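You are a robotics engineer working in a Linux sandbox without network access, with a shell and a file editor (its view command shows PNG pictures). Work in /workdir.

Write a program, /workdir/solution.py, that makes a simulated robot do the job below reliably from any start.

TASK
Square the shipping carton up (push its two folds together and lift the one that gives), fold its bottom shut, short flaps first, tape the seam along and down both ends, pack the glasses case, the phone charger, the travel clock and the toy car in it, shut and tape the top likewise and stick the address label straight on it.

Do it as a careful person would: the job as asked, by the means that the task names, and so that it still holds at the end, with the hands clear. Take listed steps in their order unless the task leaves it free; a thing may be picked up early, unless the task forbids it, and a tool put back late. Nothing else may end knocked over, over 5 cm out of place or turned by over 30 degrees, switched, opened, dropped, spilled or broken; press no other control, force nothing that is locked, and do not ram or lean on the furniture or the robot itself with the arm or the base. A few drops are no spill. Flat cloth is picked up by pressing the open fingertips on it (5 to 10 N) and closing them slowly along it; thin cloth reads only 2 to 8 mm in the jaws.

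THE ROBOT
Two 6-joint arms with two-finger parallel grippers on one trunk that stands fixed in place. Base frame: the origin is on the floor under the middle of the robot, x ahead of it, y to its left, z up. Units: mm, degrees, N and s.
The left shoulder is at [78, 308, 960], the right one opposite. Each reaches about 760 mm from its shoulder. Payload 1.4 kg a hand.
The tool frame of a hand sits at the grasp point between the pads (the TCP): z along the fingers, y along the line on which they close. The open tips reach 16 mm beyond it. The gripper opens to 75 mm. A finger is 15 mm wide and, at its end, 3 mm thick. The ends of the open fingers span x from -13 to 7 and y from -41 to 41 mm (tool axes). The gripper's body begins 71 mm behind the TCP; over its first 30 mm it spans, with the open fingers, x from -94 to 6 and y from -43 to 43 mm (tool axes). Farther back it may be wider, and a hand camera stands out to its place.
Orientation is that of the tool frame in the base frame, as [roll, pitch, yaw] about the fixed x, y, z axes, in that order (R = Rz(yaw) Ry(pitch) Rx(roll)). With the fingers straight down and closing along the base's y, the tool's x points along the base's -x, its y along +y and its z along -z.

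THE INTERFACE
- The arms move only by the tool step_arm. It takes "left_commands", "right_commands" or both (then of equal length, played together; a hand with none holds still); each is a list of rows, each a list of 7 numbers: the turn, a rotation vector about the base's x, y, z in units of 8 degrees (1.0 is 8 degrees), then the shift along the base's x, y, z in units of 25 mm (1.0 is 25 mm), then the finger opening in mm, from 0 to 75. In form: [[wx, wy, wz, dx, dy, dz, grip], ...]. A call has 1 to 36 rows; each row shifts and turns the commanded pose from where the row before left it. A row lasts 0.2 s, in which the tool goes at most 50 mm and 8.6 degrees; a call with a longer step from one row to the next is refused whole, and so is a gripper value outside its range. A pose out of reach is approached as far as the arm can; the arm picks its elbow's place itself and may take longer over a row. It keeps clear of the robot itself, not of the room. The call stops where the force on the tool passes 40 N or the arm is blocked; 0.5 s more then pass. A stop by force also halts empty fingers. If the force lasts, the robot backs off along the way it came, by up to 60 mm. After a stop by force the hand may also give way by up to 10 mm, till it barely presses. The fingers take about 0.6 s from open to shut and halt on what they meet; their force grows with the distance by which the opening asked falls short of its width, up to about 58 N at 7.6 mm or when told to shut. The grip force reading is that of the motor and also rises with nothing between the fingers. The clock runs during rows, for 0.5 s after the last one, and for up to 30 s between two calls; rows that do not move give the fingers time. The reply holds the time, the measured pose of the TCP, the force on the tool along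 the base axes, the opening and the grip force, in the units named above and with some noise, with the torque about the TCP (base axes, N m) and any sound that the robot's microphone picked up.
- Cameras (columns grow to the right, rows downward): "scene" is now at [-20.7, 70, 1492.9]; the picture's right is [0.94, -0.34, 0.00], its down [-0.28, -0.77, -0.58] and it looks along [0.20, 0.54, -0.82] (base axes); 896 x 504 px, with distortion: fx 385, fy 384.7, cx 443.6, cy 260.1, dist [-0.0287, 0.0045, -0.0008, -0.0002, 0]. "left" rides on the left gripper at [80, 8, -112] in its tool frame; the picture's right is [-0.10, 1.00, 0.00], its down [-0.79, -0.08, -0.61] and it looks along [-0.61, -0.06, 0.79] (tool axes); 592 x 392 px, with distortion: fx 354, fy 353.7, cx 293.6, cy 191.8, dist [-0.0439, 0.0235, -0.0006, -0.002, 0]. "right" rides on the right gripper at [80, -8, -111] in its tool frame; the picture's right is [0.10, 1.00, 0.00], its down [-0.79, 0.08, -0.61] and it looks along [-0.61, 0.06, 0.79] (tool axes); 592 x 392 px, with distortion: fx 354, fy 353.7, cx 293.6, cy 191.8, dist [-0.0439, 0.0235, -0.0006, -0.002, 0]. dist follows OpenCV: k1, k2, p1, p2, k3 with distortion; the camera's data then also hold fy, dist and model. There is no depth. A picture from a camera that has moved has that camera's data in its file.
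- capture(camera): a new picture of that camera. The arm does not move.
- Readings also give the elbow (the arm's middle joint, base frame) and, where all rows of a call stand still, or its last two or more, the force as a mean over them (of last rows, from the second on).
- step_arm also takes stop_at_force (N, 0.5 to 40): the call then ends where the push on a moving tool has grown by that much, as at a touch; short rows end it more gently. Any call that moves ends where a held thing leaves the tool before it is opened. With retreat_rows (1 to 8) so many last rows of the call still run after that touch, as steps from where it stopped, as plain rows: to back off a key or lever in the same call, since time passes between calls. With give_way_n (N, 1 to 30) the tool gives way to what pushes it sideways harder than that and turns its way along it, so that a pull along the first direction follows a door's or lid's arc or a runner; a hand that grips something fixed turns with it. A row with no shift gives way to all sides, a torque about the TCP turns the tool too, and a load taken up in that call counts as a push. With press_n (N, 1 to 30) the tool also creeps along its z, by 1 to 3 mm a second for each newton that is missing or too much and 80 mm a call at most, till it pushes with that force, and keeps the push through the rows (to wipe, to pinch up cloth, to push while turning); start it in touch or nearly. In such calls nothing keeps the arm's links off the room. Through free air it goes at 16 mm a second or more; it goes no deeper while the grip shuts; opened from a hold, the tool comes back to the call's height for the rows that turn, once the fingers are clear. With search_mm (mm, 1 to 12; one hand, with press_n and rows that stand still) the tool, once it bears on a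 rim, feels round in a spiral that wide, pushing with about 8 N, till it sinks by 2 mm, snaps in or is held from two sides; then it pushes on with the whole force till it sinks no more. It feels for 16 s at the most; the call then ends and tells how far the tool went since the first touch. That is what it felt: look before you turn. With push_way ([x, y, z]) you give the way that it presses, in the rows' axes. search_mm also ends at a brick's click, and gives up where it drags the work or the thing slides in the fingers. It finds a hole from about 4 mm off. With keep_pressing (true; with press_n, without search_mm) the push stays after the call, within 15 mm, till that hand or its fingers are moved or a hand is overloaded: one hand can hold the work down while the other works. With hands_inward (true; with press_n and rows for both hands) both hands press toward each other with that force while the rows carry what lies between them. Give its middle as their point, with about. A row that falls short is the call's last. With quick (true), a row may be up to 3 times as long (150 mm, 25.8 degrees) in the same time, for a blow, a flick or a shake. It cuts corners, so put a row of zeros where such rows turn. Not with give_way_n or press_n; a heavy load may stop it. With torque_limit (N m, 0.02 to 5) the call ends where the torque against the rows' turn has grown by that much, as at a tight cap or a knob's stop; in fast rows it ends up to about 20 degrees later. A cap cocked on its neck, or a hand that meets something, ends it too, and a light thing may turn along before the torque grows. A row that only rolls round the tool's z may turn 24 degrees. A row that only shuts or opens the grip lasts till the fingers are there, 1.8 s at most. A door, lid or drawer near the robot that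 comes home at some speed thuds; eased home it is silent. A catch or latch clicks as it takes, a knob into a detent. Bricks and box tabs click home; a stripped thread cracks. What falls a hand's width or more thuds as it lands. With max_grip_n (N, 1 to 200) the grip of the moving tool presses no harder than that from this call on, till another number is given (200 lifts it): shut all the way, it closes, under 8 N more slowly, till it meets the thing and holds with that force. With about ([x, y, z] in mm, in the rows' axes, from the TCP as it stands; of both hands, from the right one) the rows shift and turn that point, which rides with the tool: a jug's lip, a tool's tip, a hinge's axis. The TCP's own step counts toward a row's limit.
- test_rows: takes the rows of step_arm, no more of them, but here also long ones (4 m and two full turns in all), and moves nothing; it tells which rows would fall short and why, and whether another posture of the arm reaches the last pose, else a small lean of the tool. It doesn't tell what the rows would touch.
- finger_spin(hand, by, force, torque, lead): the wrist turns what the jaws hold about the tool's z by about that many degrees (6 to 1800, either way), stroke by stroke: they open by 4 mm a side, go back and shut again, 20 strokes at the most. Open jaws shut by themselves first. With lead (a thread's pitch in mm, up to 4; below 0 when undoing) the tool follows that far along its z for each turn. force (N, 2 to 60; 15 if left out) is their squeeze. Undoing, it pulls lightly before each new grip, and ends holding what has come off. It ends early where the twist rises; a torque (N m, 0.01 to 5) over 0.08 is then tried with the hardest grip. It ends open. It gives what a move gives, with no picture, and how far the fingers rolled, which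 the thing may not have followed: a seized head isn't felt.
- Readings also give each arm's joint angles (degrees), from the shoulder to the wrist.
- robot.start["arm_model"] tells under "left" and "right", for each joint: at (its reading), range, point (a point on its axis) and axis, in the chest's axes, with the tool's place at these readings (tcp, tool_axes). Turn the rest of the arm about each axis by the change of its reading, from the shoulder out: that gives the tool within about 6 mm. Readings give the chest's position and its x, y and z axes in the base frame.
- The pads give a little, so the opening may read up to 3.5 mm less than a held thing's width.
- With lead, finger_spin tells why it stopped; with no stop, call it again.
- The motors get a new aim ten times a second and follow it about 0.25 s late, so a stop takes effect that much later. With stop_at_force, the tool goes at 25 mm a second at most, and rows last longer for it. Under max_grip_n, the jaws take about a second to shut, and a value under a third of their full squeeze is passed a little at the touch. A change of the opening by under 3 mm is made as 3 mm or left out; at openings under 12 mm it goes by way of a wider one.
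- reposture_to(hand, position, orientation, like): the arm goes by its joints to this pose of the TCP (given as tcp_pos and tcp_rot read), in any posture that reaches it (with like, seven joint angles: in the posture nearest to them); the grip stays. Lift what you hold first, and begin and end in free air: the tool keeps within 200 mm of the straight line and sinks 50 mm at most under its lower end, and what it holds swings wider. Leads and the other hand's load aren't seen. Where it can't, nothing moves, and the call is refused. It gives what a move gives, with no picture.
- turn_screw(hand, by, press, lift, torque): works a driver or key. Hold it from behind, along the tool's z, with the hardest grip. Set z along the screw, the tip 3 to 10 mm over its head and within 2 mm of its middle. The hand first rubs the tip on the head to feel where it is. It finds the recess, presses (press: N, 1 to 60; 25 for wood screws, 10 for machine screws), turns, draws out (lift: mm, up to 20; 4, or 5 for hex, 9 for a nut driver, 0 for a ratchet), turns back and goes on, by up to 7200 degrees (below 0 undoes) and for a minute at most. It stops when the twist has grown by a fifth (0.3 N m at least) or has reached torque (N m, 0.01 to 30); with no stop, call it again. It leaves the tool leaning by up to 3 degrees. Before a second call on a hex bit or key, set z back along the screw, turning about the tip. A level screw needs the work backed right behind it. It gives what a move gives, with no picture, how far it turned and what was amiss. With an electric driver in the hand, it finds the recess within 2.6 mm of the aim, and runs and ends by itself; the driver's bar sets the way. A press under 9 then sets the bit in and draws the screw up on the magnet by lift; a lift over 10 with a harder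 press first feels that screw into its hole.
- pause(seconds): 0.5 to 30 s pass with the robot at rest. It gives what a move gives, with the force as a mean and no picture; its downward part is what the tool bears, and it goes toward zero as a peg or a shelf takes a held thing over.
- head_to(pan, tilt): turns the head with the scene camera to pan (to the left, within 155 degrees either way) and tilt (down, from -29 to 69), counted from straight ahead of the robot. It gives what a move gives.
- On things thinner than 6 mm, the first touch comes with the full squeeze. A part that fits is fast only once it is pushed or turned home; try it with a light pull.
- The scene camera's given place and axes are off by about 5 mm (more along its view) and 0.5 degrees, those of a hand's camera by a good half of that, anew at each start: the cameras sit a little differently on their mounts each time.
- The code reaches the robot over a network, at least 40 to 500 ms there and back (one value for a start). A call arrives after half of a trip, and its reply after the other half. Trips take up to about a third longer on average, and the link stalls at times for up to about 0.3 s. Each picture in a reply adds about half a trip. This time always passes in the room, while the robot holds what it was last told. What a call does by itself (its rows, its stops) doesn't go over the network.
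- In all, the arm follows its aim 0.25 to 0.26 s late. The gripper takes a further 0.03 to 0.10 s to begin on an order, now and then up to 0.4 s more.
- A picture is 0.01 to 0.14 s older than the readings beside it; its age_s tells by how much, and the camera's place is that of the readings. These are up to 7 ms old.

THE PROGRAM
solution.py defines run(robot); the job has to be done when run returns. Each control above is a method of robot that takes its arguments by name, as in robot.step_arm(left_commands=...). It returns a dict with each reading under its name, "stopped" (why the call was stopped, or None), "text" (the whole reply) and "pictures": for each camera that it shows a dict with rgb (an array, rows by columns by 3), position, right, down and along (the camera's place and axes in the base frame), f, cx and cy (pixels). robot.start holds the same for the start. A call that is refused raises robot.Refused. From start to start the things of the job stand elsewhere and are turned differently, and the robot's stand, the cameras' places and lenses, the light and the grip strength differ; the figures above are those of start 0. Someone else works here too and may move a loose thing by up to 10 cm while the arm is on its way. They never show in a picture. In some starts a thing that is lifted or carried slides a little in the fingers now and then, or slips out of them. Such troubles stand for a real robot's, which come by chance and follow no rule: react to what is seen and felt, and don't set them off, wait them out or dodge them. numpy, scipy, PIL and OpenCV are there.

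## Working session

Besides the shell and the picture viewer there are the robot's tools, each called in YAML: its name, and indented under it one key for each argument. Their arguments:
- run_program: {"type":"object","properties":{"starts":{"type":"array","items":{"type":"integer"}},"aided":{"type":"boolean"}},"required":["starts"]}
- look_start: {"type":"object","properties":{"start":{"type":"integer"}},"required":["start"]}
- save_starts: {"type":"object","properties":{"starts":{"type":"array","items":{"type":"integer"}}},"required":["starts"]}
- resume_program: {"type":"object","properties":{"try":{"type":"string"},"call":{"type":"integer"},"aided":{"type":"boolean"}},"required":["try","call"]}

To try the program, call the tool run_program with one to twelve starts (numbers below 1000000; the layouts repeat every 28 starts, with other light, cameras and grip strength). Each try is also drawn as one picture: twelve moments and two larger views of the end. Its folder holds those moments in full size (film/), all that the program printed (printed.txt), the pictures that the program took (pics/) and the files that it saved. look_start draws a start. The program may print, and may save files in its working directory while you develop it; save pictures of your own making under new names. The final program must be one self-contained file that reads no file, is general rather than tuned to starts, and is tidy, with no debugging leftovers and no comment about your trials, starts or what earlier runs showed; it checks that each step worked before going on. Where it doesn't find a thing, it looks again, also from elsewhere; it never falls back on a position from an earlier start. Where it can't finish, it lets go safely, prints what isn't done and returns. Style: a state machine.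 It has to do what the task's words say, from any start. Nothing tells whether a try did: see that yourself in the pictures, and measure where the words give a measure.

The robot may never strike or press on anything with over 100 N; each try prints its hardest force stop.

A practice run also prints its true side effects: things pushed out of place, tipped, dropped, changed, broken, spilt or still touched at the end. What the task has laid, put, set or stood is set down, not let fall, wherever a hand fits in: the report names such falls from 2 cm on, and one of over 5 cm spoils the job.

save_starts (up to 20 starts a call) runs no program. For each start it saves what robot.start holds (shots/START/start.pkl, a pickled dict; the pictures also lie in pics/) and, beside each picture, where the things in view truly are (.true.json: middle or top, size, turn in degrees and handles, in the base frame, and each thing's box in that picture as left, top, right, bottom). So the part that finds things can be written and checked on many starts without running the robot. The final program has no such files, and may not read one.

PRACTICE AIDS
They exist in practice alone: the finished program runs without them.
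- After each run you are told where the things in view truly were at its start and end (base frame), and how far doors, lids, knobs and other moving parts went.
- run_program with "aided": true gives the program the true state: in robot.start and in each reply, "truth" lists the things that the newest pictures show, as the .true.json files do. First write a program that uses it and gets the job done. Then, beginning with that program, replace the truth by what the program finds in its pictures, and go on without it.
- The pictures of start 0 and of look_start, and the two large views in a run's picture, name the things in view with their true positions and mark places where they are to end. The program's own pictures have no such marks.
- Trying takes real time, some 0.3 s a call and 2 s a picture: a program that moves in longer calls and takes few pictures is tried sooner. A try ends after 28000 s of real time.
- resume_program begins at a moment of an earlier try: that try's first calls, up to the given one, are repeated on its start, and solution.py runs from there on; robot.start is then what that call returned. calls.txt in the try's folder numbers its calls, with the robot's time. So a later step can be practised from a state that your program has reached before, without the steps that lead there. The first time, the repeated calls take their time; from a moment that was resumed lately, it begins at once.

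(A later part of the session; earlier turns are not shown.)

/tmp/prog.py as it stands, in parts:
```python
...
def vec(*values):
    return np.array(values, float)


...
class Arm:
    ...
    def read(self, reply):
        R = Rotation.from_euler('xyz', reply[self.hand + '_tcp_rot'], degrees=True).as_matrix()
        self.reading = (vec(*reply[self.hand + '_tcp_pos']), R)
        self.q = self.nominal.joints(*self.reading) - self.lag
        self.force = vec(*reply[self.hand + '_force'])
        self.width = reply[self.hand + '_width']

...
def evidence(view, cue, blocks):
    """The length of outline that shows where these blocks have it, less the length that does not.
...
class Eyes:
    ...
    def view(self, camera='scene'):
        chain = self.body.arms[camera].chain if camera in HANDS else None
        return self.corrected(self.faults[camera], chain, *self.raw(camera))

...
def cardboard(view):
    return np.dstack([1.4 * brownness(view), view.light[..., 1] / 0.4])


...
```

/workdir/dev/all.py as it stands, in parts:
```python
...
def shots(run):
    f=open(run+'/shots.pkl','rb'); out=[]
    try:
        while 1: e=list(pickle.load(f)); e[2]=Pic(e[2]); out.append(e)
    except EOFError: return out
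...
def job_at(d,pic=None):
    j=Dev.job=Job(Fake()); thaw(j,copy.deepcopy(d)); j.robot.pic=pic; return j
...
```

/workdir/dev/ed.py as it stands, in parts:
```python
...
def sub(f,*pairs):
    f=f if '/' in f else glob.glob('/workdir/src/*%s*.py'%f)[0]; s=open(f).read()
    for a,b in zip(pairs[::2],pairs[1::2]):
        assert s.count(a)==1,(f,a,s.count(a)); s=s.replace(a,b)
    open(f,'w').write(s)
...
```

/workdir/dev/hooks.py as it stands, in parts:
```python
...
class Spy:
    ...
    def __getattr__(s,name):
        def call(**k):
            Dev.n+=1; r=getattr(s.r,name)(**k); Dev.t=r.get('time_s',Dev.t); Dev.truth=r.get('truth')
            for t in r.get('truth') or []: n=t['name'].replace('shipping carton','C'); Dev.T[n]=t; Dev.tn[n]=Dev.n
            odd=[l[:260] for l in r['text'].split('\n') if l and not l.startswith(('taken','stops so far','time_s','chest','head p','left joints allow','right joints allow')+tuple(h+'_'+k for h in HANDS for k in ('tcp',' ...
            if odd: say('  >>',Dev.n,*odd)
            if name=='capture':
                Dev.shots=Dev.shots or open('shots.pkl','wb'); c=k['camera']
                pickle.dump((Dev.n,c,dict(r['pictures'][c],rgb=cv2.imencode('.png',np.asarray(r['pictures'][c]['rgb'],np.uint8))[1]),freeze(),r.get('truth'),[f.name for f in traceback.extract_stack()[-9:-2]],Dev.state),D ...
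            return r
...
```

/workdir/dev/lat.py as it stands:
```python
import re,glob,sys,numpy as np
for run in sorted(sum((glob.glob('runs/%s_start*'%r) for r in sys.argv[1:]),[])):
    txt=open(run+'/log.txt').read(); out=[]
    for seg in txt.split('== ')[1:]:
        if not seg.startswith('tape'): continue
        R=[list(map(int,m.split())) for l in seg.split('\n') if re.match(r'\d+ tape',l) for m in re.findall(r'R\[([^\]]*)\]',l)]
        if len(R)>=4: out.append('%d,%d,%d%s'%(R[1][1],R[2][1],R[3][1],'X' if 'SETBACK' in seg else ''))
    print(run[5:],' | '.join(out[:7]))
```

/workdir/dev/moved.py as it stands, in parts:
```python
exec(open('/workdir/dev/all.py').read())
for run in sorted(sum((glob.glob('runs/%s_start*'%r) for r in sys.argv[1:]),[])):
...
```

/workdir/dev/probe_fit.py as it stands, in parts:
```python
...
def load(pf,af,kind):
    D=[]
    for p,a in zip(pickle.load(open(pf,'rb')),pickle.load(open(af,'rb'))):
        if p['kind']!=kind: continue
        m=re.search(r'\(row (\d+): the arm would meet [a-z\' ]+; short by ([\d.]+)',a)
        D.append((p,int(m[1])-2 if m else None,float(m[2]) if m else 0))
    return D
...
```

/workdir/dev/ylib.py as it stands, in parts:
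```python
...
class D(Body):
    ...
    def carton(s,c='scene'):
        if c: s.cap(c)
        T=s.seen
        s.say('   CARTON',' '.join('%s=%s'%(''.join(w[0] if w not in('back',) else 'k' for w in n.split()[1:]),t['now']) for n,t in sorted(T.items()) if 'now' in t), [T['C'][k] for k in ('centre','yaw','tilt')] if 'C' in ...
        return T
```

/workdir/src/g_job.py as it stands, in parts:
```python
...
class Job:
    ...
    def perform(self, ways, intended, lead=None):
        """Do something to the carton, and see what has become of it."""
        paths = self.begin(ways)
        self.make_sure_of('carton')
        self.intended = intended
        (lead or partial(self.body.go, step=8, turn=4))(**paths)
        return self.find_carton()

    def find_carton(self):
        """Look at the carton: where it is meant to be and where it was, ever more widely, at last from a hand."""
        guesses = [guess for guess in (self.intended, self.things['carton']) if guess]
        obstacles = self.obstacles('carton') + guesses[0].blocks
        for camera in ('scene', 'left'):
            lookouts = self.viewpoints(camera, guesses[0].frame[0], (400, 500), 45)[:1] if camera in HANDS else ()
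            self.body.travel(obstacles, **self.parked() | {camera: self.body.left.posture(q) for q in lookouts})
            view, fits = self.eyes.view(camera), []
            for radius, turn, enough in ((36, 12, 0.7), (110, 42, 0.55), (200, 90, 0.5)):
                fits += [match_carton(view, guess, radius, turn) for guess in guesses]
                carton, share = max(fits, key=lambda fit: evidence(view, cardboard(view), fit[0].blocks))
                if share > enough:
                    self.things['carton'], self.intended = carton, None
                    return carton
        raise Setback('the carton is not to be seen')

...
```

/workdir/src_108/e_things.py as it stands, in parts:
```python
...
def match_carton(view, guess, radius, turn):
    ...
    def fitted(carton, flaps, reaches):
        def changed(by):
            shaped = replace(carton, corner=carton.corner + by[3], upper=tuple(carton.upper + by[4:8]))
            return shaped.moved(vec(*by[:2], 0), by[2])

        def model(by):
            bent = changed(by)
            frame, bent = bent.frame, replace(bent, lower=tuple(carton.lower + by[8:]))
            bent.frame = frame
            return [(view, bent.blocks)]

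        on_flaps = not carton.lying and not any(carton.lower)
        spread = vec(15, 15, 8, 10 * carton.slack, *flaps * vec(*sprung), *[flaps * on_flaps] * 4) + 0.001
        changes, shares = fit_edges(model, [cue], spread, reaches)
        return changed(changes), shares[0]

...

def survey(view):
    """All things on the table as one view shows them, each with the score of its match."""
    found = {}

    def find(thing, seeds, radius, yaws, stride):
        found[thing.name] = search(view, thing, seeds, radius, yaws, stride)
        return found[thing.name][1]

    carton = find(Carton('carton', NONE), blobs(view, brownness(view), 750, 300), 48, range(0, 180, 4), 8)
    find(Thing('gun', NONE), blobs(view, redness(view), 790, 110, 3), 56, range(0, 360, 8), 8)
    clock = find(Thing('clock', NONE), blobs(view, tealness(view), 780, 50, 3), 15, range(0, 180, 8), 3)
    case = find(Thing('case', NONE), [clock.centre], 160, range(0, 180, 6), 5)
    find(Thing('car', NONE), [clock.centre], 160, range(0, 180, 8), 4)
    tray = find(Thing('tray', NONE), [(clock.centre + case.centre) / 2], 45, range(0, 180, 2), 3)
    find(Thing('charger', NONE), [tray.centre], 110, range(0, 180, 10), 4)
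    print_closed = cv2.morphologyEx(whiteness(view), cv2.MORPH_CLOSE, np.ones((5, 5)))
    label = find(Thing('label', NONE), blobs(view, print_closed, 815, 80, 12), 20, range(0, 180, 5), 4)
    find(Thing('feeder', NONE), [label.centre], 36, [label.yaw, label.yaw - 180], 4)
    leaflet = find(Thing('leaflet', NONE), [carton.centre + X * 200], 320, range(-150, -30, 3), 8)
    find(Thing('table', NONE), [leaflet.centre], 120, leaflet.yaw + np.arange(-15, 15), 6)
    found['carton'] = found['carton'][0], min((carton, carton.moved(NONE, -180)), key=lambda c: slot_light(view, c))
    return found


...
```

View /tmp/m.png

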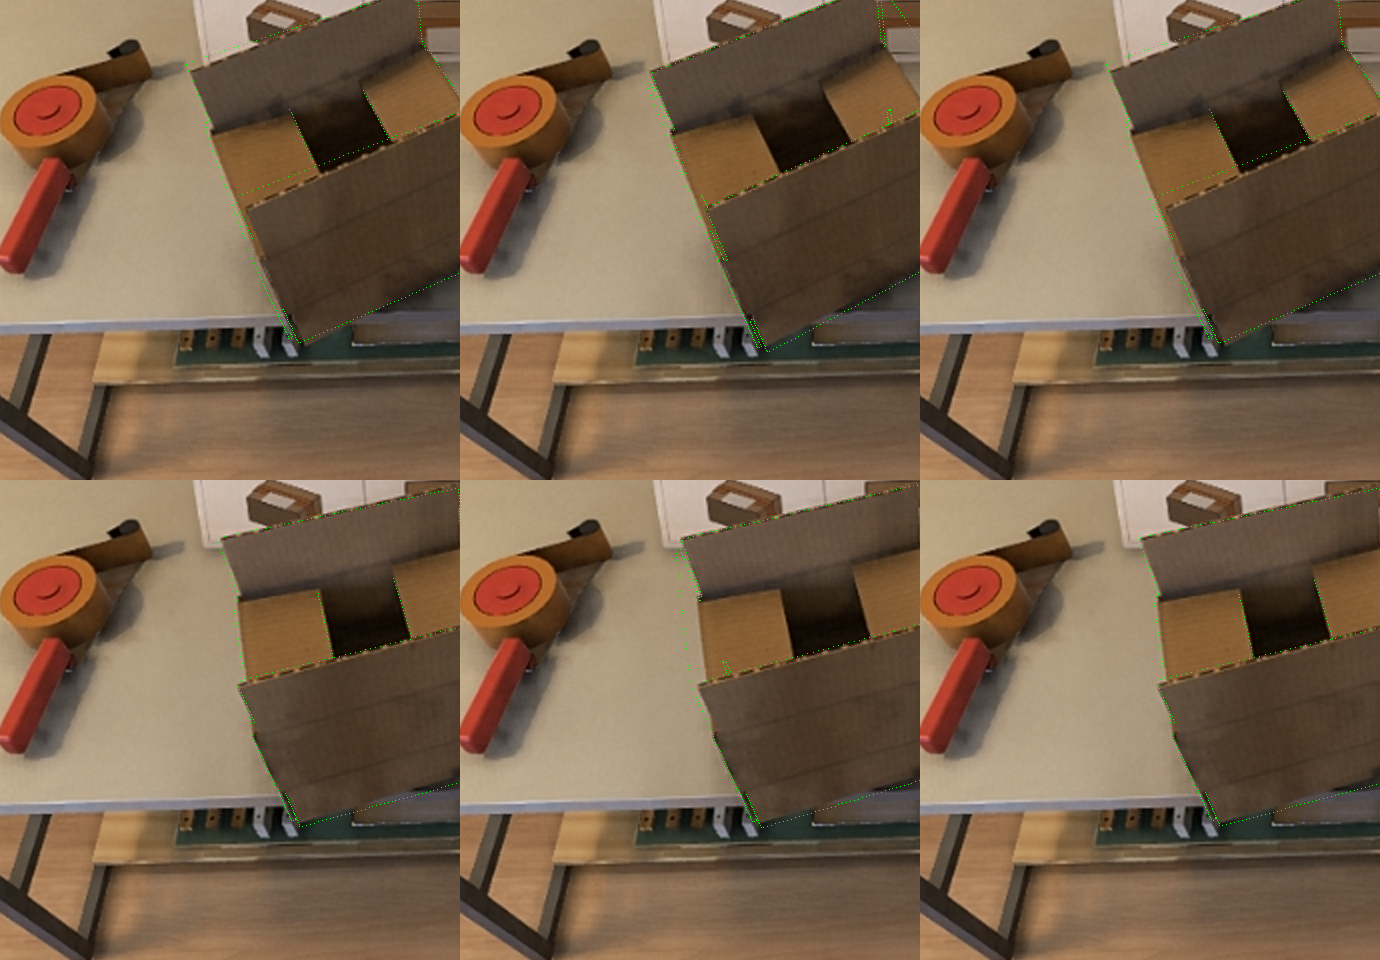

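```bash
cd /workdir && grep -n "seen" -B12 -A4 dev/hooks.py | cut -c1-260 | head -60; sed -n 105,222p src/e_things.py; grep -n "match_carton" src/*.py
```

```text
56-    Dev.sl=[]; _settle(b,*h,**k); print(Dev.n,Dev.state,*Dev.sl,'=',*['%.1f'%norm(b.arms[x].miss()) for x in h],file=open('settle.txt','a'))
57-Arm.correct=corr; Body.settle=settle; Dev.state=''
58-_re=Body.restate
59-def restate(b,a):
60-    p=a.reading[0]; _re(b,a)
61-    if norm(a.reading[0]-p)>2 or a.adrift: say('  restate',a.hand[0],(a.reading[0]-p).round(),a.adrift)
62-Body.restate=restate
63-def tell(c): return '(%.0f %.0f %.1f) %s c%.0f %s'%(*c.centre[:2],c.yaw,'LS'[not c.lying],c.corner,np.round(c.upper).astype(int))
64-_match=match_carton
65-def match_carton(view,g,*a):
66-    c,sh=_match(view,g,*a); e=''
67-    if Dev.tn.get('C')==Dev.n: k=1 if any(c.lower) else 3; e='err %s %.1f'%(((c.flap(k).hinge+c.flap(k,-1).hinge)/2-Dev.T['C']['centre']).round(),c.yaw-Dev.T['C']['yaw'])
68:    say('  seen',Dev.n,tell(g),'->',tell(c),'%.2f'%sh,e,truth().split(' C=')[0]); return c,sh
69-_search=search
70-def search(view,t,*a,**k):
71-    sc,f=_search(view,t,*a,**k)
72-    if Dev.n>50: say('  found',Dev.n,t.name,'%.2f'%sc,(f.centre-t.centre)[:2],'%.0f'%(f.yaw-t.yaw))
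    def point(self, angle, radius, off=0.0, along=0.0):
        return self.hinge + self.radial(angle) * radius + self.normal(angle) * off + self.along * along

    def block(self, angle):
        return (self.point(angle, FLAP / 2), np.transpose([self.along, self.normal(angle), self.radial(angle)]),
                (self.length / 2, BOARD / 2, FLAP / 2))


@dataclass
class Carton(Thing):
    """The carton. Its centre is the spot of the table under its middle, and its x runs along its length.

    Its walls make the angle corner with each other. Its sides count from the end at +x to the left;
    upper and lower hold their flaps' angles. A lying carton's upper flaps point to its -y.
    """
    lying: bool = True
    corner: float = 2.0
    upper: tuple = (0, 0, 0, 0)
    lower: tuple = (0, 0, 0, 0)

    @cached_property
    def frame(self):
        """The middle of the walls, and axes with z toward the upper flaps."""
        if self.lying:
            return self.centre + Z * (BOARD + WIDTH / 2 * sin(self.corner)), self.R @ rot(X, 90)
        return self.centre + Z * (LONG_HINGE + (BOARD / 2 if any(self.lower) else FLAP)), self.R

    def flap(self, side, end=1):
        middle, R = self.frame
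        length, width = R[:, 0] * LENGTH, R @ heading(self.corner) * WIDTH
        out, along = ((length, width), (width, -length), (-length, -width), (-width, length))[side]
        inward, up = cross(R[:, 2], unit(along)), R[:, 2] * end
        hinge = middle + out / 2 - inward * BOARD / 2 + up * (LONG_HINGE if side % 2 else SHORT_HINGE)
        return Flap(hinge, unit(along), inward, up, norm(along) - SLOT)

    @cached_property
    def blocks(self):
        blocks = []
        for side in range(4):
            upper, lower = self.flap(side), self.flap(side, -1)
            blocks += [upper.block(self.upper[side]), lower.block(self.lower[side]),
                       ((upper.hinge + lower.hinge) / 2, np.transpose([upper.along, upper.inward, upper.up]),
                        ((upper.length + SLOT) / 2, BOARD / 2, norm(upper.hinge - lower.hinge) / 2))]
        return Blocks(*blocks)

    @property
    def slack(self):
        """Whether the walls are up, but free to swing out of square."""
        return self.corner > 10 and not any(self.lower) and max(self.upper) < 60

    def with_flap(self, side, angle):
        return replace(self, upper=(*self.upper[:side], angle, *self.upper[side + 1:]))

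    def opened(self, corner):
        """The lying carton with its walls swung up, and its lowest wall where it was."""
        return replace(self, corner=corner).moved(self.R[:, 0] * WIDTH / 2 * (cos(corner) - cos(self.corner)))

    def end_for_end(self):
        """The same standing carton, with its sides counted from the other end."""
        upper, lower = (angles[2:] + angles[:2] for angles in (self.upper, self.lower))
        return replace(self, yaw=self.yaw + (180 if self.yaw < -50 else -180), upper=upper, lower=lower)

    def tipped(self):
        """The carton after a quarter turn that takes its top to its +y."""
        if self.lying:
            return replace(self, lying=False)
        upper, lower = (tuple(angles[side] for side in (0, 3, 2, 1)) for angles in (self.lower, self.upper))
        return replace(self, lying=True, upper=upper, lower=lower, corner=180 - self.corner)

    def on_way(self, goal, share, lift):
        """The carton in the hands, part of the way to a goal; to one a quarter turn on, it rolls over an edge."""
        middle = self.frame[0] + (goal.frame[0] - self.frame[0]) * share
        turn = rot(Z, (goal.yaw - self.yaw) * share)
        held = replace(self, corner=self.corner + (goal.corner - self.corner) * share)
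        if goal.lying != self.lying:
            first, last = self.frame[0] - self.centre, goal.frame[0] - goal.centre
            edge, last_edge = self.centre + self.R[:, 1] * last[2], goal.centre - goal.R[:, 1] * first[2]
            turn = turn @ rot(self.R[:, 0], -90 * share)
            middle = edge + (last_edge - edge) * min(1, 2 * share) + turn @ (self.frame[0] - edge)
        held.frame = (middle + Z * lift, turn @ self.frame[1])
        return held


def on_table(point):
    return vec(point[0], point[1], TABLE_TOP)


def inside_edge(table, points):
    """How far some points all stay inside the table's front edge."""
    return SHAPES['table'].half[0, 1] + dot(points - table.centre, table.R[:, 1]).min()


def refine(view, thing, cue, reaches=(5, 3, 2), covers=Blocks()):
    """A thing's exact place, from a near guess, and the share of its outline that shows there."""
    def placed(changes):
        return thing.moved(vec(*changes[:2], 0), changes[2])

    spacing = max(3.0, thing.blocks.half.max() / 30)
    changes, shares = fit_edges(lambda changes: [(view, placed(changes).blocks)], [cue], vec(15, 15, 8),
                                reaches, spacing, covers)
    return placed(changes), shares[0]


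def search(view, thing, seeds, radius, yaws, stride=5.0):
    """The best match of a thing near any of the seeds, with its score."""
    cue = CUES[thing.name](view)
    score, found = max((scan(view, cue, replace(stance, centre=on_table(seed)), radius, yaws, stride)
                        for seed in seeds for stance in thing.stances), key=lambda match: match[0])
    return score, refine(view, found, cue, (stride + 1, 3, 2))[0]


def has_moved(view, thing):
    """Whether a thing shows clearly better somewhere else than at its place."""
    cue, turns = (cardboard(view), vec(0)) if thing.name == 'carton' else (CUES[thing.name](view), vec(0, 180))
    here = scan(view, cue, thing, 6, thing.yaw + turns, 6, in_sight=0.3)[0]
    elsewhere = scan(view, cue, thing, 108, thing.yaw + turns, 6)[0]
    return elsewhere - here > np.clip(0.47 - here, 0.13, 0.25)

src/e_things.py:224:def match_carton(view, guess, radius, turn):
src/g_job.py:179:                fits += [match_carton(view, guess, radius, turn) for guess in guesses]
```

```bash
cd /workdir && cat > /tmp/t5.py <<'EOF'
exec(open('/workdir/dev/all.py').read())
src=open('src/e_things.py').read(); i=src.index('def match_carton'); k=src.index('def survey')
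exec(src[i:k].replace('def match_carton','def m_old'))
exec(src[i:k].replace('def match_carton','def m_new').replace('10 * carton.slack','(10 if carton.slack else 1.5 * (carton.corner > 10))'))
out=[]
for run in sys.argv[2:]:
    seen=set()
    for e in shots('runs/'+run):
        if e[1]!='scene' or 'find_carton' not in str(e[5]): continue
        j=job_at(e[3],e[2]); gs=[g for g in (j.intended,j.things['carton']) if g]
        if gs[0].slack or gs[0].lying: continue
        T=[t for t in e[4] if t['name']=='shipping carton']
        if not T: continue
        v=j.eyes.view('scene'); cue=cardboard(v); row=[run,e[0],e[6]]
        for m in (m_old,m_new):
            c,s=m(v,gs[0],36,12); row+=[s,evidence(v,cue,c.blocks),(c.yaw-T[0]['yaw']+90)%180-90,c.corner,*c.centre[:2]]
        out.append(row)
pickle.dump(out,open(sys.argv[1],'wb'))
EOF
time (python3 /tmp/t5.py /tmp/a.pkl 109_start10{2,3,4,5,7} & python3 /tmp/t5.py /tmp/b.pkl 109_start{108,109,110,111,113}; wait); python3 - <<'EOF'
import pickle,numpy as np
R=pickle.load(open('/tmp/a.pkl','rb'))+pickle.load(open('/tmp/b.pkl','rb'))
np.set_printoptions(precision=2,suppress=True,linewidth=200)
for run in sorted({r[0] for r in R}):
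    A=np.array([r[3:] for r in R if r[0]==run and max(r[3],r[9])>.55]); o,n=A[:,:6],A[:,6:]
    print(run,len(A),'share %.2f %.2f min %.2f %.2f'%(o[:,0].mean(),n[:,0].mean(),o[:,0].min(),n[:,0].min()),'yaw %.1f+-%.1f %.1f+-%.1f'%(o[:,2].mean(),o[:,2].std(),n[:,2].mean(),n[:,2].std()),'corner %.1f..%.1f'%(n[:,3].min(),n[:,3].max()),'shift %.1f'%np.abs(o[:,4:]-n[:,4:]).max())
EOF
```

```text
109_start102 22 share 0.87 0.87 min 0.70 0.69 yaw -0.2+-0.4 0.1+-0.3 corner 86.2..91.6 shift 1.6
109_start103 29 share 0.79 0.86 min 0.57 0.74 yaw 1.3+-1.2 1.1+-0.6 corner 85.7..94.1 shift 4.4
109_start104 22 share 0.83 0.90 min 0.69 0.78 yaw 0.0+-0.9 -0.1+-0.6 corner 85.6..93.6 shift 3.5
109_start105 27 share 0.81 0.89 min 0.67 0.75 yaw 1.2+-1.1 1.0+-0.4 corner 86.0..93.3 shift 2.7
109_start107 26 share 0.82 0.85 min 0.53 0.71 yaw -0.2+-0.6 -0.0+-0.5 corner 85.8..91.1 shift 2.5
109_start108 30 share 0.82 0.89 min 0.63 0.66 yaw 0.8+-1.0 0.6+-0.5 corner 85.8..93.5 shift 3.3
109_start109 20 share 0.90 0.93 min 0.72 0.85 yaw -0.4+-0.7 -0.3+-0.4 corner 86.1..91.3 shift 1.5
109_start110 24 share 0.77 0.87 min 0.57 0.69 yaw 0.9+-1.0 0.8+-0.6 corner 85.5..94.0 shift 3.4
109_start111 23 share 0.81 0.89 min 0.63 0.81 yaw 0.5+-0.7 0.3+-0.5 corner 85.7..93.5 shift 4.1
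109_start113 28 share 0.88 0.90 min 0.74 0.78 yaw -0.1+-0.4 0.0+-0.4 corner 86.9..91.4 shift 1.7
real	1m29.628s
user	2m51.797s
sys	0m0.676s
```

```bash
cd /workdir && sed -n 236,345p src/f_moves.py; python3 dev/lat.py 109
```

```text
GUN = Load(4.1, (vec(25, -2, 29) - GUN_HOLD) @ GUN_AXES, carried(GUN_BALLS, -GUN_HOLD @ GUN_AXES, GUN_AXES.T))
ROLLER = (vec(143, -52, 29) - GUN_HOLD) @ GUN_AXES
# The roller's way: along the seam and above it, the handle's lean ahead, and the push ahead and down.
# On the end wall the gun is tilted back till its blade cuts.
STROKE = ((-89, 10, 56, 1.5, 8), (-100, 14, 56, 0, 0), (-134, 12, 56, 0, 0), (-134, -23, 56, 0, 0),
          (-117, -23, 56, -6, 0), (-118, -61, 56, -6, 1), (-120, -61, 45, -7, 0), (-124, -61, 33, -7, 0),
          (-143, -56, 38, 0, 0), (-143, 20, 42, 0, 0))


def on_seam(carton, along, up):
    return carton.frame[0] + carton.R[:, 0] * along + Z * (LONG_HINGE + BOARD / 2 + up)


def fetching(gun, carton):
    """The left hand comes down on the handle of the lying gun."""
    def path(ahead, rise):
        grasp = Aim(gun.point(*GUN_HOLD), gun.R @ GUN_AXES, grip=60, near=carton.blocks)
        return [grasp.by(gun.R[:, 0] * ahead + Z * rise), grasp]

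    return {'left': Ways(path, (-20, 0, 60), (45, 60, 70))}


def sliding(thing, goal, near):
    """A hand takes the lying gun by its handle, or a good by its sides, and slides it to a goal."""
    good = GOODS.get(thing.name)
    hold, turn, grip, leeway = (Z * 29, good.turn, good.width + 12, good.leeway) if good else (GUN_HOLD, 0, 50, 0)

    def path(lean, aside, face, off):
        R = rot(Z, turn) @ axes(leaning(X, lean) + Y * sin(aside), X * np.sign(face))
        first, last = (Aim(at.point(*hold) + heading(at.yaw + turn) * off, at.R @ R, grip=grip, near=near)
                       for at in (thing, goal))
        before, after = (aim.by(Z * 35 - aim.R[..., 2] * 30) for aim in (first, last))
        return [before, first, first.by(grip=0), first.by(grip=0, push=Z * 3), last.by(grip=0, push=Z * 3),
                last.by(grip=0), last, after]

    return [{hand: Ways(path, (-12, 15, 42), (-27, 0, 27), FACES, (-leeway, 0, leeway))} for hand in HANDS]


def seam_offset(view, hold, carton):
    """How far aside the roller has to go to meet the seam, by where the hand's camera shows the gun and the carton.

    The gun pivots in the jaws, and its roller is twice as far from them as its roll.
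    """
    R = hold.R @ GUN_AXES.T
    origin = hold.tcp - R @ GUN_HOLD
    shift, (share,) = fit_edges(lambda shift: [(view, TAPE_ROLL.placed(origin + R @ shift, R))], [brownness(view)],
                                vec(3, 3, 10), (22, 12, 6, 3), spacing=2)
    if share < 0.2:
        raise Setback('the tape gun sits badly in the hand')
    seen, share = refine(view, carton, cardboard(view), (14, 8, 5, 3), SHAPES['gun'].placed(origin, R))
    seam = seen.point(-LENGTH / 3, 0, 0) if share > 0.55 else carton.centre
    return dot(seam - carton.centre - 2 * R @ shift, carton.R[:, 1])


def taping(carton, offset=0.0):
    """The right hand holds the near flap down; the roller shuts the far one and tapes to the near end and down it."""
    shut = with_flaps(carton, short=90, long=90)
    far, near = shut.flap(1), shut.flap(3)
    ahead, across = -carton.R[:, 0], carton.R[:, 1]

    def rolling(along, up, lean, forward, down):
        R = axes(-across, leaning(-ahead, lean)) @ GUN_AXES
        return Aim(on_seam(carton, along, up) + across * offset, R, ROLLER, ahead * forward - Z * down, 0)

    def gun(lean):
        landing = [rolling(22, up, lean, 0, down).by(FLAP * (far.radial(max(angle, carton.upper[1])) - far.inward))
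                   for angle, up, down in ((45, 35, 0), (45, 15, 0), (60, 12, 4), (75, 12, 6), (90, 12, 11))]
        return landing[:1] * 4 + landing + [rolling(*stage) for stage in STROKE + STROKE[-1:]]

    def holder(along, lean, toward, roll):
        R = axes(leaning(heading(carton.yaw + toward), lean), heading(roll))
        angles = np.maximum((45, 48, 62, 76, 90, 90), 90 * (carton.upper[3] > 80))
        aims = [Aim(near.point(angle, 55, off, along), R, TIP, near.normal(angle) * -force, 0,
                    shut.blocks + Blocks(near.block(angle), far.block(45)))
                for angle, off, force in zip(angles, (25, 5, 5, 5, 3, 25), (0, 1, 3, 6, 14, 0))]
        against = [aims[-2].by(brace=ahead * -0.65 * forward) for *_, forward, _ in STROKE]
        return aims[:-1] + aims[-2:-1] * 4 + against + aims[-1:]

    return {'left': Ways(gun, (40, 48, 58), load=GUN),
            'right': Ways(holder, (0, 60, 92), (0, 10, 55), (30, 90, 200), (90, 200, 330))}


def peering(hand, point, carton, slant=NONE, along=None):
    """A hand's camera looks at a point, as nearly as may be from above or at a given slant.

    A long thing shows whole only if the picture's rows run along it.
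    """
    def path(tilt_x, tilt_y, roll, distance):
        R = axes(X * sin(tilt_x) + Y * sin(tilt_y) - Z + slant, heading(roll)) @ axes(CLEAR_SIGHT, X).T
        return [Aim(point, R, CAMERA_AT + CLEAR_SIGHT * distance, grip=75, near=carton.blocks)]

    rolls = [(0, 180, 360)] if along is None else [along + side + vec(-35, 0, 35) for side in (-90, 90)]
    return [{hand: Ways(path, (-30, 0, 30), (-30, 0, 30), roll, (200, 230 if along is None else 280, 330))}
            for roll in rolls]


@dataclass
class Stowage:
    """How a good is packed."""
    place: tuple                                 # in the carton
    turn: float                                  # against the carton
    width: float                                 # in the jaws
    leeway: float                                # how far off its middle they may hold it
    slope: float                                 # how steeply it may come down without toppling


GOODS = {'charger': Stowage((-45, 31), 90, 30, 9, 36), 'car': Stowage((64, 33), 90, 32, 5, 20),
         'case': Stowage((22, -29), 0, 54, 48, 12), 'clock': Stowage((1, 35), 90, 56, 0, 16)}


109_start102 15,1,3 | 4,7,5 | 16,5,4 | -1,5,4
109_start103 19,2,6 | -1,1,5
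109_start104 13,-1,8 | 2,2,4 | 13,8,2 | 10,7,5
109_start105 15,0,2 | 0,1,6 | 15,-7,-5X | 5,1,-1 | 7,1,-2
109_start106 
109_start107 21,0,4 | 4,-6,4 | 16,-7,0 | -4,-6,-9
109_start108 16,-1,1 | -5,-2,1 | 15,3,-3 | 8,-2,0
109_start109 21,6,4 | -4,1,2 | 13,-1,-1 | -2,2,1
109_start110 16,-5,-1 | -5,0,2 | 10,-3,-10 | 4,-4,1
109_start111 16,5,4 | 7,3,4 | 19,-1,-9 | 13,3,0
109_start112 
109_start113 20,7,5 | -4,-3,-1 | 14,-4,-4 | -3,0,0
```

```bash
cd /workdir && cat > /tmp/e.py <<'EOF'
exec(open('/workdir/dev/ed.py').read())
sub('e_things','''    def with_flap(self''','''    @property
    def stiff(self):
        """Whether folded flaps keep the walls square, but for a little play."""
        return self.corner > 10 and not self.slack

    def with_flap(self''',
'''        spread = vec(15, 15, 8, 10 * carton.slack, *flaps * vec(*sprung), *[flaps * on_flaps] * 4) + 0.001
''','''        play = 10 * carton.slack + 1.5 * carton.stiff
        spread = vec(15, 15, 8, play, *flaps * vec(*sprung), *[flaps * on_flaps] * 4) + 0.001
''')
sub('g_job','''                    self.things['carton'], self.intended = carton, None
                    return carton
''','''                    self.things['carton'], self.intended = replace(carton, corner=90) if carton.stiff else carton, None
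                    return self.things['carton']
''')
EOF
python3 /tmp/e.py; for s in "105 586" "113 190" "113 573"; do set -- $s; echo "--- $s"; n=$(grep -n "^== recover $2 " runs/109_start$1/log.txt | cut -d: -f1); sed -n "$((n-16)),$((n+12))p" runs/109_start$1/log.txt | cut -c1-210; done
```

```text
--- 105 586
  handle 6.3
564 take l 5,2,2 p0 w22 ktf=53 rw=87 C=472,9,792/148/90
  plan l 25/25 [48] r 25/21 [ 78  34  79 147]
  handle 6.2
  plan l 25/25 [48] r 25/21 [ 77  33  81 157]
573 tape r -6,-3,-5 p14 w0 ktf=53 rw=87 C=472,8,792/148/90 R[15 10 89] b48 y-1
574 tape l 2,-3,9 p0 w22 ktf=53 rw=87 C=472,9,792/148/90 R[14 15 72] b48 y0
  >> 579 heard: rip, rip, rip, rip
580 tape l -1,-4,-2 p0 w22 rw=87 C=472,9,792/148/90 R[-143   -7  -21] b56 y-1
  >> 582 heard: rip
582 feel l 2,2,5 p4 w22 rw=87 C=472,9,792/148/90 R[-128    0  -18] b56 y0
  feel [ 1.6 -1.   0. ]
  >> 583 heard: rip, snap, rip, snap
584 tape l -2,2,0 p0 w22 r -3,-2,-10 p0 w0 rw=87 C=472,10,792/147/90 R[-158   -5   21] b40 y0
  >> 586 stopped in row 20 (left hand): the held thing left the tool; the commanded pose is now the measured one
SETBACK the arm was stopped (stopped in row 20 (left hand): the held thing left the tool; the commanded pose is now the measured one) ['tape', 'put_back', 'approach', 'travel', 'follow', 'go']
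== recover 586 t 1765.7 cpu 754.9
  restate l [17.  8. 22.] False
588 reco l 19,10,23 p0 w0 rw=87 C=472,10,792/147/90
589 reco l 2,1,2 p0 w25 rw=87 C=472,10,792/147/90
591 reco r 0,1,0 p0 w25 rw=87 C=472,10,792/147/90
592 back l 1,-1,1 p0 w25 rw=87 C=472,10,792/147/90
593 back r 1,0,-1 p0 w25 rw=87 C=472,10,792/147/90
  seen 595 (508 83 -31.0) S c90 [90 90 90 90] -> (509 84 -31.8) S c90 [90 90 90 90] 0.96 err [ 77. 139.   1.] -178.8 
  seen 595 (508 83 -31.0) S c90 [90 52 90 47] -> (508 84 -31.8) S c90 [90 86 90 84] 0.94 err [ 77. 139.   1.] -178.8 
== tape 595 t 1779.5 cpu 756.0
  plan l 25/25 [  0   0 113 280]
  restate l [ 1. -1.  3.] False
  found 598 gun 0.11 [14.  -8.5] 29
--- 113 190
170 insi l -6,0,-2 p0 w47 r 0,0,4 p0 w48  C=372,-117,866/-48/90
171 insi l -2,3,-2 p2 w47 r 3,2,3 p2 w48 fbf=5 ftf=3 C=370,-118,866/-48/90
172 insi l -4,2,-1 p5 w46 r 2,1,2 p5 w49 fbf=15 ftf=3 C=370,-118,866/-48/90
173 insi l -7,-2,-1 p7 w46 r 2,1,1 p7 w49 fbf=24 ftf=3 C=370,-118,866/-48/90
174 insi l -6,-1,-2 p5 w47 r 1,0,1 p6 w49 fbf=34 ftf=3 C=370,-118,866/-48/90
175 insi l -4,0,-2 p3 w47 r 1,1,1 p6 w43 fbf=46 C=370,-118,866/-48/90
176 insi l -4,1,-2 p2 w47 r 2,3,-1 p7 w37 fbf=61 C=370,-118,866/-48/90
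177 insi l -3,2,-2 p1 w47 r 2,4,0 p6 w28 fbf=75 C=371,-118,866/-48/90
178 insi l -3,1,-2 p0 w47 r 1,3,-2 p7 w24  C=370,-118,866/-48/90
179 insi l -2,-1,2 p0 w46 r -1,-1,1 p0 w27 kbf=59 fbf=53 C=371,-118,866/-48/90
180 insi l -2,-2,-1 p0 w46 r 0,0,2 p0 w27 kbf=53 fbf=46 C=371,-117,866/-48/90
  seen 182 (423 -70 -49.2) S c90 [90 46 90 46] -> (421 -74 -48.3) S c90 [90 51 90 54] 0.77 err [-8. -9.  1.] -0.3 fbf=46
  seen 182 (423 -70 -49.2) S c90 [92  0 88  0] -> (424 -77 -44.8) S c90 [92  0 94  0] 0.42 err [ -1. -15.   1.] 3.2 fbf=46
== tape 182 t 443.2 cpu 205.1
  plan l 16/15 [35  0  0] r 20/16 [ 44 -45   0]
SETBACK something is in the hand's way ['tape', 'make_room', 'shift_carton', 'perform', 'begin', 'approach', 'settle', 'settle']
== recover 190 t 489.7 cpu 242.5
192 reco l 1,0,0 p0 w75 kbf=52 fbf=56 ftf=6 C=361,-114,866/-47/90
194 reco r 3,0,4 p0 w74 kbf=52 fbf=56 ftf=6 C=361,-114,866/-47/90
195 back l 1,-1,2 p0 w75 kbf=52 fbf=46 C=361,-114,866/-47/90
196 back r 0,0,-1 p0 w74 kbf=52 fbf=44 C=356,-114,866/-50/90
  seen 198 (421 -74 -48.3) S c90 [90 51 90 54] -> (407 -72 -49.7) S c90 [90 50 90 52] 0.80 err [-8. -8.  1.] 0.3 fbf=44
== tape 198 t 502.8 cpu 243.5
  plan l 18/14 [50 45  0] r 19/15 [ 47 -45   0]
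208 perf l -5,1,-4 p0 w75 r -1,1,1 p0 w74 kbf=54 fbf=40 C=342,-91,868/-54/89
  seen 211 (438 -45 -51.0) S c90 [90 50 90 52] -> (397 -53 -51.1) S c90 [90 51 90 46] 0.78 err [-10.  -7.   1.] -0.1 fbf=40
  seen 211 (407 -72 -49.7) S c90 [90 50 90 52] -> (397 -53 -51.1) S c90 [90 51 90 46] 0.78 err [-10.  -7.   1.] -0.1 fbf=40
  plan l 25/25 [45 14  0] r 20/12 [28 45  0]
219 perf l -1,1,3 p0 w75 r 1,2,3 p0 w74 kbf=53 fbf=40 C=378,-86,866/-58/90
--- 113 573
  seen 555 (475 2 -35.9) S c90 [90 51 90 49] -> (480 -1 -29.6) S c90 [90 52 90 48] 0.94 err [ 66. 129.   1.] -179.6 
  seen 555 (460 -30 -32.7) S c90 [90 51 90 49] -> (480 -1 -29.6) S c90 [90 52 90 48] 0.95 err [ 66. 129.   1.] -179.6 
  plan l 25/24 [ 12  -9 406 277]
  found 558 gun 0.61 [-0.4 -1.1] -1
  plan l 25/25 [ 0 60]
  plan l 25/25 [ 0 60]
561 take l -1,-1,1 p0 w60 ktf=53 ftf=46 ltf=87 C=452,-63,792/150/90
564 set_ l -1,0,-1 p0 w22 ktf=53 ftf=46 ltf=87 C=452,-63,792/150/90
  handle 5.4
566 take l -1,0,-9 p0 w22 ktf=53 ftf=46 ltf=87 C=452,-63,792/150/90
  plan l 16/16 [48] r 25/20 [ 77  37  90 142]
  handle 5.4
  plan l 18/18 [48] r 25/20 [ 75  36  75 149]
  >> 573 right hand out of reach, approached as far as the arm can: row 14 (row 14: the arm would meet the other arm; short by 4.0 mm and 1.0 degrees)
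573 tape r 0,0,0 p0 w0 ktf=53 C=452,-63,792/150/90 R[19 12 83] b48 y0
SETBACK the arm was stopped (out of reach) ['tape', 'go']
== recover 573 t 1512.7 cpu 563.8
  restate l [0. 0. 0.] True
575 reco l 0,1,0 p0 w22 ktf=53 C=452,-63,792/150/90 R[17 11 83] b48 y0
  restate r [2. 1. 6.] False
577 reco r 7,7,15 p0 w25 ktf=53 ftf=89 C=452,-63,792/150/90 R[19 12 83] b48 y0
579 back l 0,1,0 p0 w22 ktf=53 ftf=89 C=452,-63,792/150/90 R[19 12 83] b48 y0
580 back r -4,5,6 p0 w25 ktf=53 ftf=66 ltf=88 C=479,-73,792/156/90 R[-1  8 83] b48 y-6
587 put_ l 1,1,4 p0 w22 ktf=53 ftf=51 ltf=87 C=480,-73,792/156/90
588 put_ l -1,0,-6 p0 w60 ktf=53 ftf=51 ltf=87 C=480,-73,792/156/90
  seen 590 (480 -1 -29.6) S c90 [90 90 90 90] -> (501 -8 -23.7) S c90 [90 90 90 90] 0.80 err [ 52. 135.   1.] -179.7 
  seen 590 (480 -1 -29.6) S c90 [90 52 90 48] -> (501 -9 -24.2) S c90 [90 51 90 54] 0.95 err [ 53. 134.   1.] -180.2 
== tape 590 t 1545.2 cpu 565.1
  plan l 25/23 [43 28  0] r 19/17 [45 28  0]
```

```bash
cd /workdir && n=$(grep -n "^== tape 595 " runs/109_start105/log.txt | cut -d: -f1); sed -n "$n,$((n+30))p" runs/109_start105/log.txt | cut -c1-150; sed -n '/    def pack(self)/,$p' src/g_job.py
```

```text
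== tape 595 t 1779.5 cpu 756.0
  plan l 25/25 [  0   0 113 280]
  restate l [ 1. -1.  3.] False
  found 598 gun 0.11 [14.  -8.5] 29
  found 598 gun 0.69 [-13.8 -83.2] -6
  plan l 25/25 [  0   0 -73 280]
  found 603 gun 0.85 [ 2.2 -3.9] -1
  plan l 25/25 [ 0 60]
  plan l 25/25 [ 0 60]
609 take l -1,-1,3 p0 w60 rw=87 C=472,10,792/147/90
612 set_ l 1,0,0 p0 w22 rw=87 C=472,10,792/147/90
  handle 6.0
614 take l 3,0,3 p0 w22 rw=87 C=472,10,792/147/90
  plan l 25/25 [48] r 25/21 [ 76  33  86 147]
  handle 5.9
  plan l 25/25 [48] r 25/21 [ 75  31  77 150]
623 tape r -5,-6,-4 p14 w0 rw=87 C=472,10,792/147/90 R[13 -6 36] b48 y-1
624 tape l 0,1,2 p0 w22 rw=87 C=472,10,792/147/90 R[12  5 19] b48 y0
  >> 628 heard: rip, rip, rip, rip
629 tape l 0,0,1 p0 w22 rw=87 C=472,10,792/147/90 R[-145    1  -17] b56 y-1
  >> 630 heard: rip
630 feel l 2,1,2 p4 w22 rw=87 C=472,10,792/147/90 R[-128    4  -20] b56 y0
  feel [ 1.7 -1.   0. ]
  >> 631 heard: rip, snap, rip, snap
632 tape l -2,-1,0 p0 w22 r 1,-1,4 p0 w0 rw=87 C=472,11,792/146/90 R[-157   -1   22] b40 y0
636 put_ l 1,2,2 p0 w22 rw=87 C=472,11,792/146/90
637 put_ l 2,3,2 p0 w60 rw=87 C=472,11,792/146/90
  seen 639 (509 84 -31.8) S c90 [90 90 90 90] -> (511 84 -33.0) S c90 [90 90 90 90] 0.95 err [ 81. 138.   1.] -179.0 
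  seen 639 (509 84 -31.8) S c90 [90 90 90 90] -> (511 84 -33.0) S c90 [90 90 90 90] 0.95 err [ 81. 138.   1.] -179.0 
  tape ##########
  tape ########
    def pack(self):
        body = self.body
        waiting = [name for name in GOODS if name not in self.packed]
        name = waiting[0]

        def ways_at(spot, k=0):
            others = sum((self.things[other].bulk for other in waiting[k + 1:]), self.things['tray'].bulk)
            return packing(spot, self.things[waiting[k]], others, self.packed + waiting[:k])

        def check_hold():
            if abs(body.right.width - GOODS[name].width) > 9:
                raise Setback(f'the {name} is not in the hand')

        view = self.free_good(name)
        if name == 'charger':
            either_way = (self.things[name].moved(NONE, turn) for turn in (0, 180))
            self.things[name] = max(either_way, key=partial(prong_lines, view))
        carton = self.make_room([partial(ways_at, k=k) for k in range(len(waiting))], 'tray', *waiting)
        hover, pick, place, within, above = self.plan(ways_at(carton), 'tray', *waiting)['right'].aims
        self.approach(right=hover)
        self.make_sure_of(name, 'right')
        body.reach(right=[pick.by(pick.R[:, 2] * -30), pick], step=12)
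        body.set_grip(GENTLE, right=0)
        check_hold()
        good = self.things.pop(name)
        body.right.take_up(Load(0.7, place.at, pick.holding(good.bulk), good, (hover, pick)))
        body.go(right=[pick.by(Z * 30, grip=0), hover.by(grip=0)], step=10)
        check_hold()
        self.approach(right=above.by(grip=0))
        self.make_sure_of('carton')
        body.go(right=within.by(grip=0), step=10)
        for shift, lack in ((0, 11), (8, 11), (-8, 11), (0, 36 if good.toppled or self.in_a_row else 16)):
            down = place.by(carton.R[:, 0] * shift, grip=0)
            body.reach(right=down.by(Z * 42), step=10, tolerance=3)
            body.go(right=down.by(push=Z * -1.5), step=6, rest=2)
            check_hold()
            if body.right.lack() < lack:
                break
        else:
            raise Setback('the hand does not get down into the carton')
        body.right.let_go()
        self.packed.append(name)
        body.set_grip(right=body.right.width + 11)
        body.go(right=[within.by(grip=None), above.by(grip=None)], step=14)
        self.find_carton()

    def take_label(self):
        body, label = self.body, self.things['label']
        if dot(self.things['feeder'].centre - label.centre, label.R[:, 1]) < 0:
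            self.things['label'] = label = label.moved(NONE, 180)
        self.things['feeder'] = feeder_under(label)
        carton = self.make_room([partial(labelling, label=label)], 'label')
        self.park('left')
        self.look_closely('label', 'right')
        seen = self.things['label']
        self.things['label'] = label = replace(seen, yaw=label.yaw + wrap(seen.yaw - label.yaw, 180))
        self.things['feeder'] = feeder_under(label)
        choice = self.plan(labelling(carton, label), 'label')['right']
        before, hold, lifted, above, *_ = choice.aims
        self.approach(right=before)
        body.reach(right=hold, step=8)
        for back in (4, 8, 12):
            body.set_grip(right=0)
            if body.right.width < 2:
                break
            body.reach(right=[body.right.aim.by(grip=hold.grip), hold.by(label.R[:, 1] * -back)], step=4)
        else:
            raise Setback('the fingers close on the feeder')
        body.go(right=lifted, step=4)
        body.right.load = Load(balls=hold.holding(label.blocks))
        self.label_hold = label, choice.numbers
        self.approach(right=above)
        view = self.eyes.view()
        if scan(view, whiteness(view), label, 15, [label.yaw], 3)[0] > 0.62:
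            body.right.load, self.label_hold = Load(), None
            raise Setback('the label is still on the feeder')

    def stick_label(self):
        body, carton = self.body, self.things['carton']
        chosen = self.plan(labelling(carton, *self.label_hold), 'label')
        (*_, above, laid, away), (waiting, *_, press) = chosen['right'].aims, chosen['left'].aims
        self.approach(right=above)
        self.make_sure_of('carton')
        body.reach(right=above.by(Z * -25), step=6, tolerance=2)
        body.go(right=laid, step=5)
        body.right.load = Load()
        self.approach(left=waiting)
        body.go(left=[press.by(Z * 6, push=NONE), press], step=8)
        self.labelled = True
        body.go(right=[laid.by(grip=away.grip), away], step=4)
        body.go(left=waiting)

    def smooth_label(self):
        label = self.find_label(self.find_carton())
        if not label:
            self.label_hold, self.labelled = None, False
            raise Setback('the label is not on the carton')
        carton = self.perform(smoothing(label), None)
        label = self.find_label(carton)
        if not label or abs(wrap(label.yaw - carton.yaw, 90)) > 8:
            raise Setback('the label does not lie straight on the carton')
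        self.smoothed = True

    def note_fall(self, arm):
        """What has slipped from a hand lies about under it."""
        carton, (_, grasp) = self.things['carton'], arm.load.way_back
        thing = arm.load.thing.moved((arm.here().tcp - grasp.tcp) * (1, 1, 0))
        if thing.name in GOODS and (abs((thing.centre - carton.centre) @ carton.R) < (LENGTH / 2, WIDTH / 2, 1)).all():
            print(f'The {thing.name} has slipped into the carton.')
            self.packed.append(thing.name)
        else:
            self.things[thing.name] = thing
            self.fallen.add(thing.name)
        arm.let_go()

    def recover(self):
        """Get the hands free and clear, and see how things stand."""
        for hand, arm in self.body.arms.items():
            if arm.load.thing:
                self.body.move(rest=3, **{hand: arm.here()})
            if arm.load.thing and arm.width < 8:
                self.note_fall(arm)
            if not len(arm.load.balls):
                self.body.move(**{hand: arm.here().by(grip=min(75, arm.width + 25))})
        self.body.back_off(self.obstacles())
        for hand, arm in self.body.arms.items():
            if arm.load.thing:
                self.park(OTHER[hand])
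                self.put_back(hand)
        if self.things:
            self.find_carton()

    def give_up(self):
        with suppress(Setback, self.robot.Refused):
            self.recover()
        for hand, arm in self.body.arms.items():
            if len(arm.load.balls):
                self.body.set_down(hand)
        self.body.back_off(self.obstacles())
        print('Not done:', ', '.join(self.not_done()))
```

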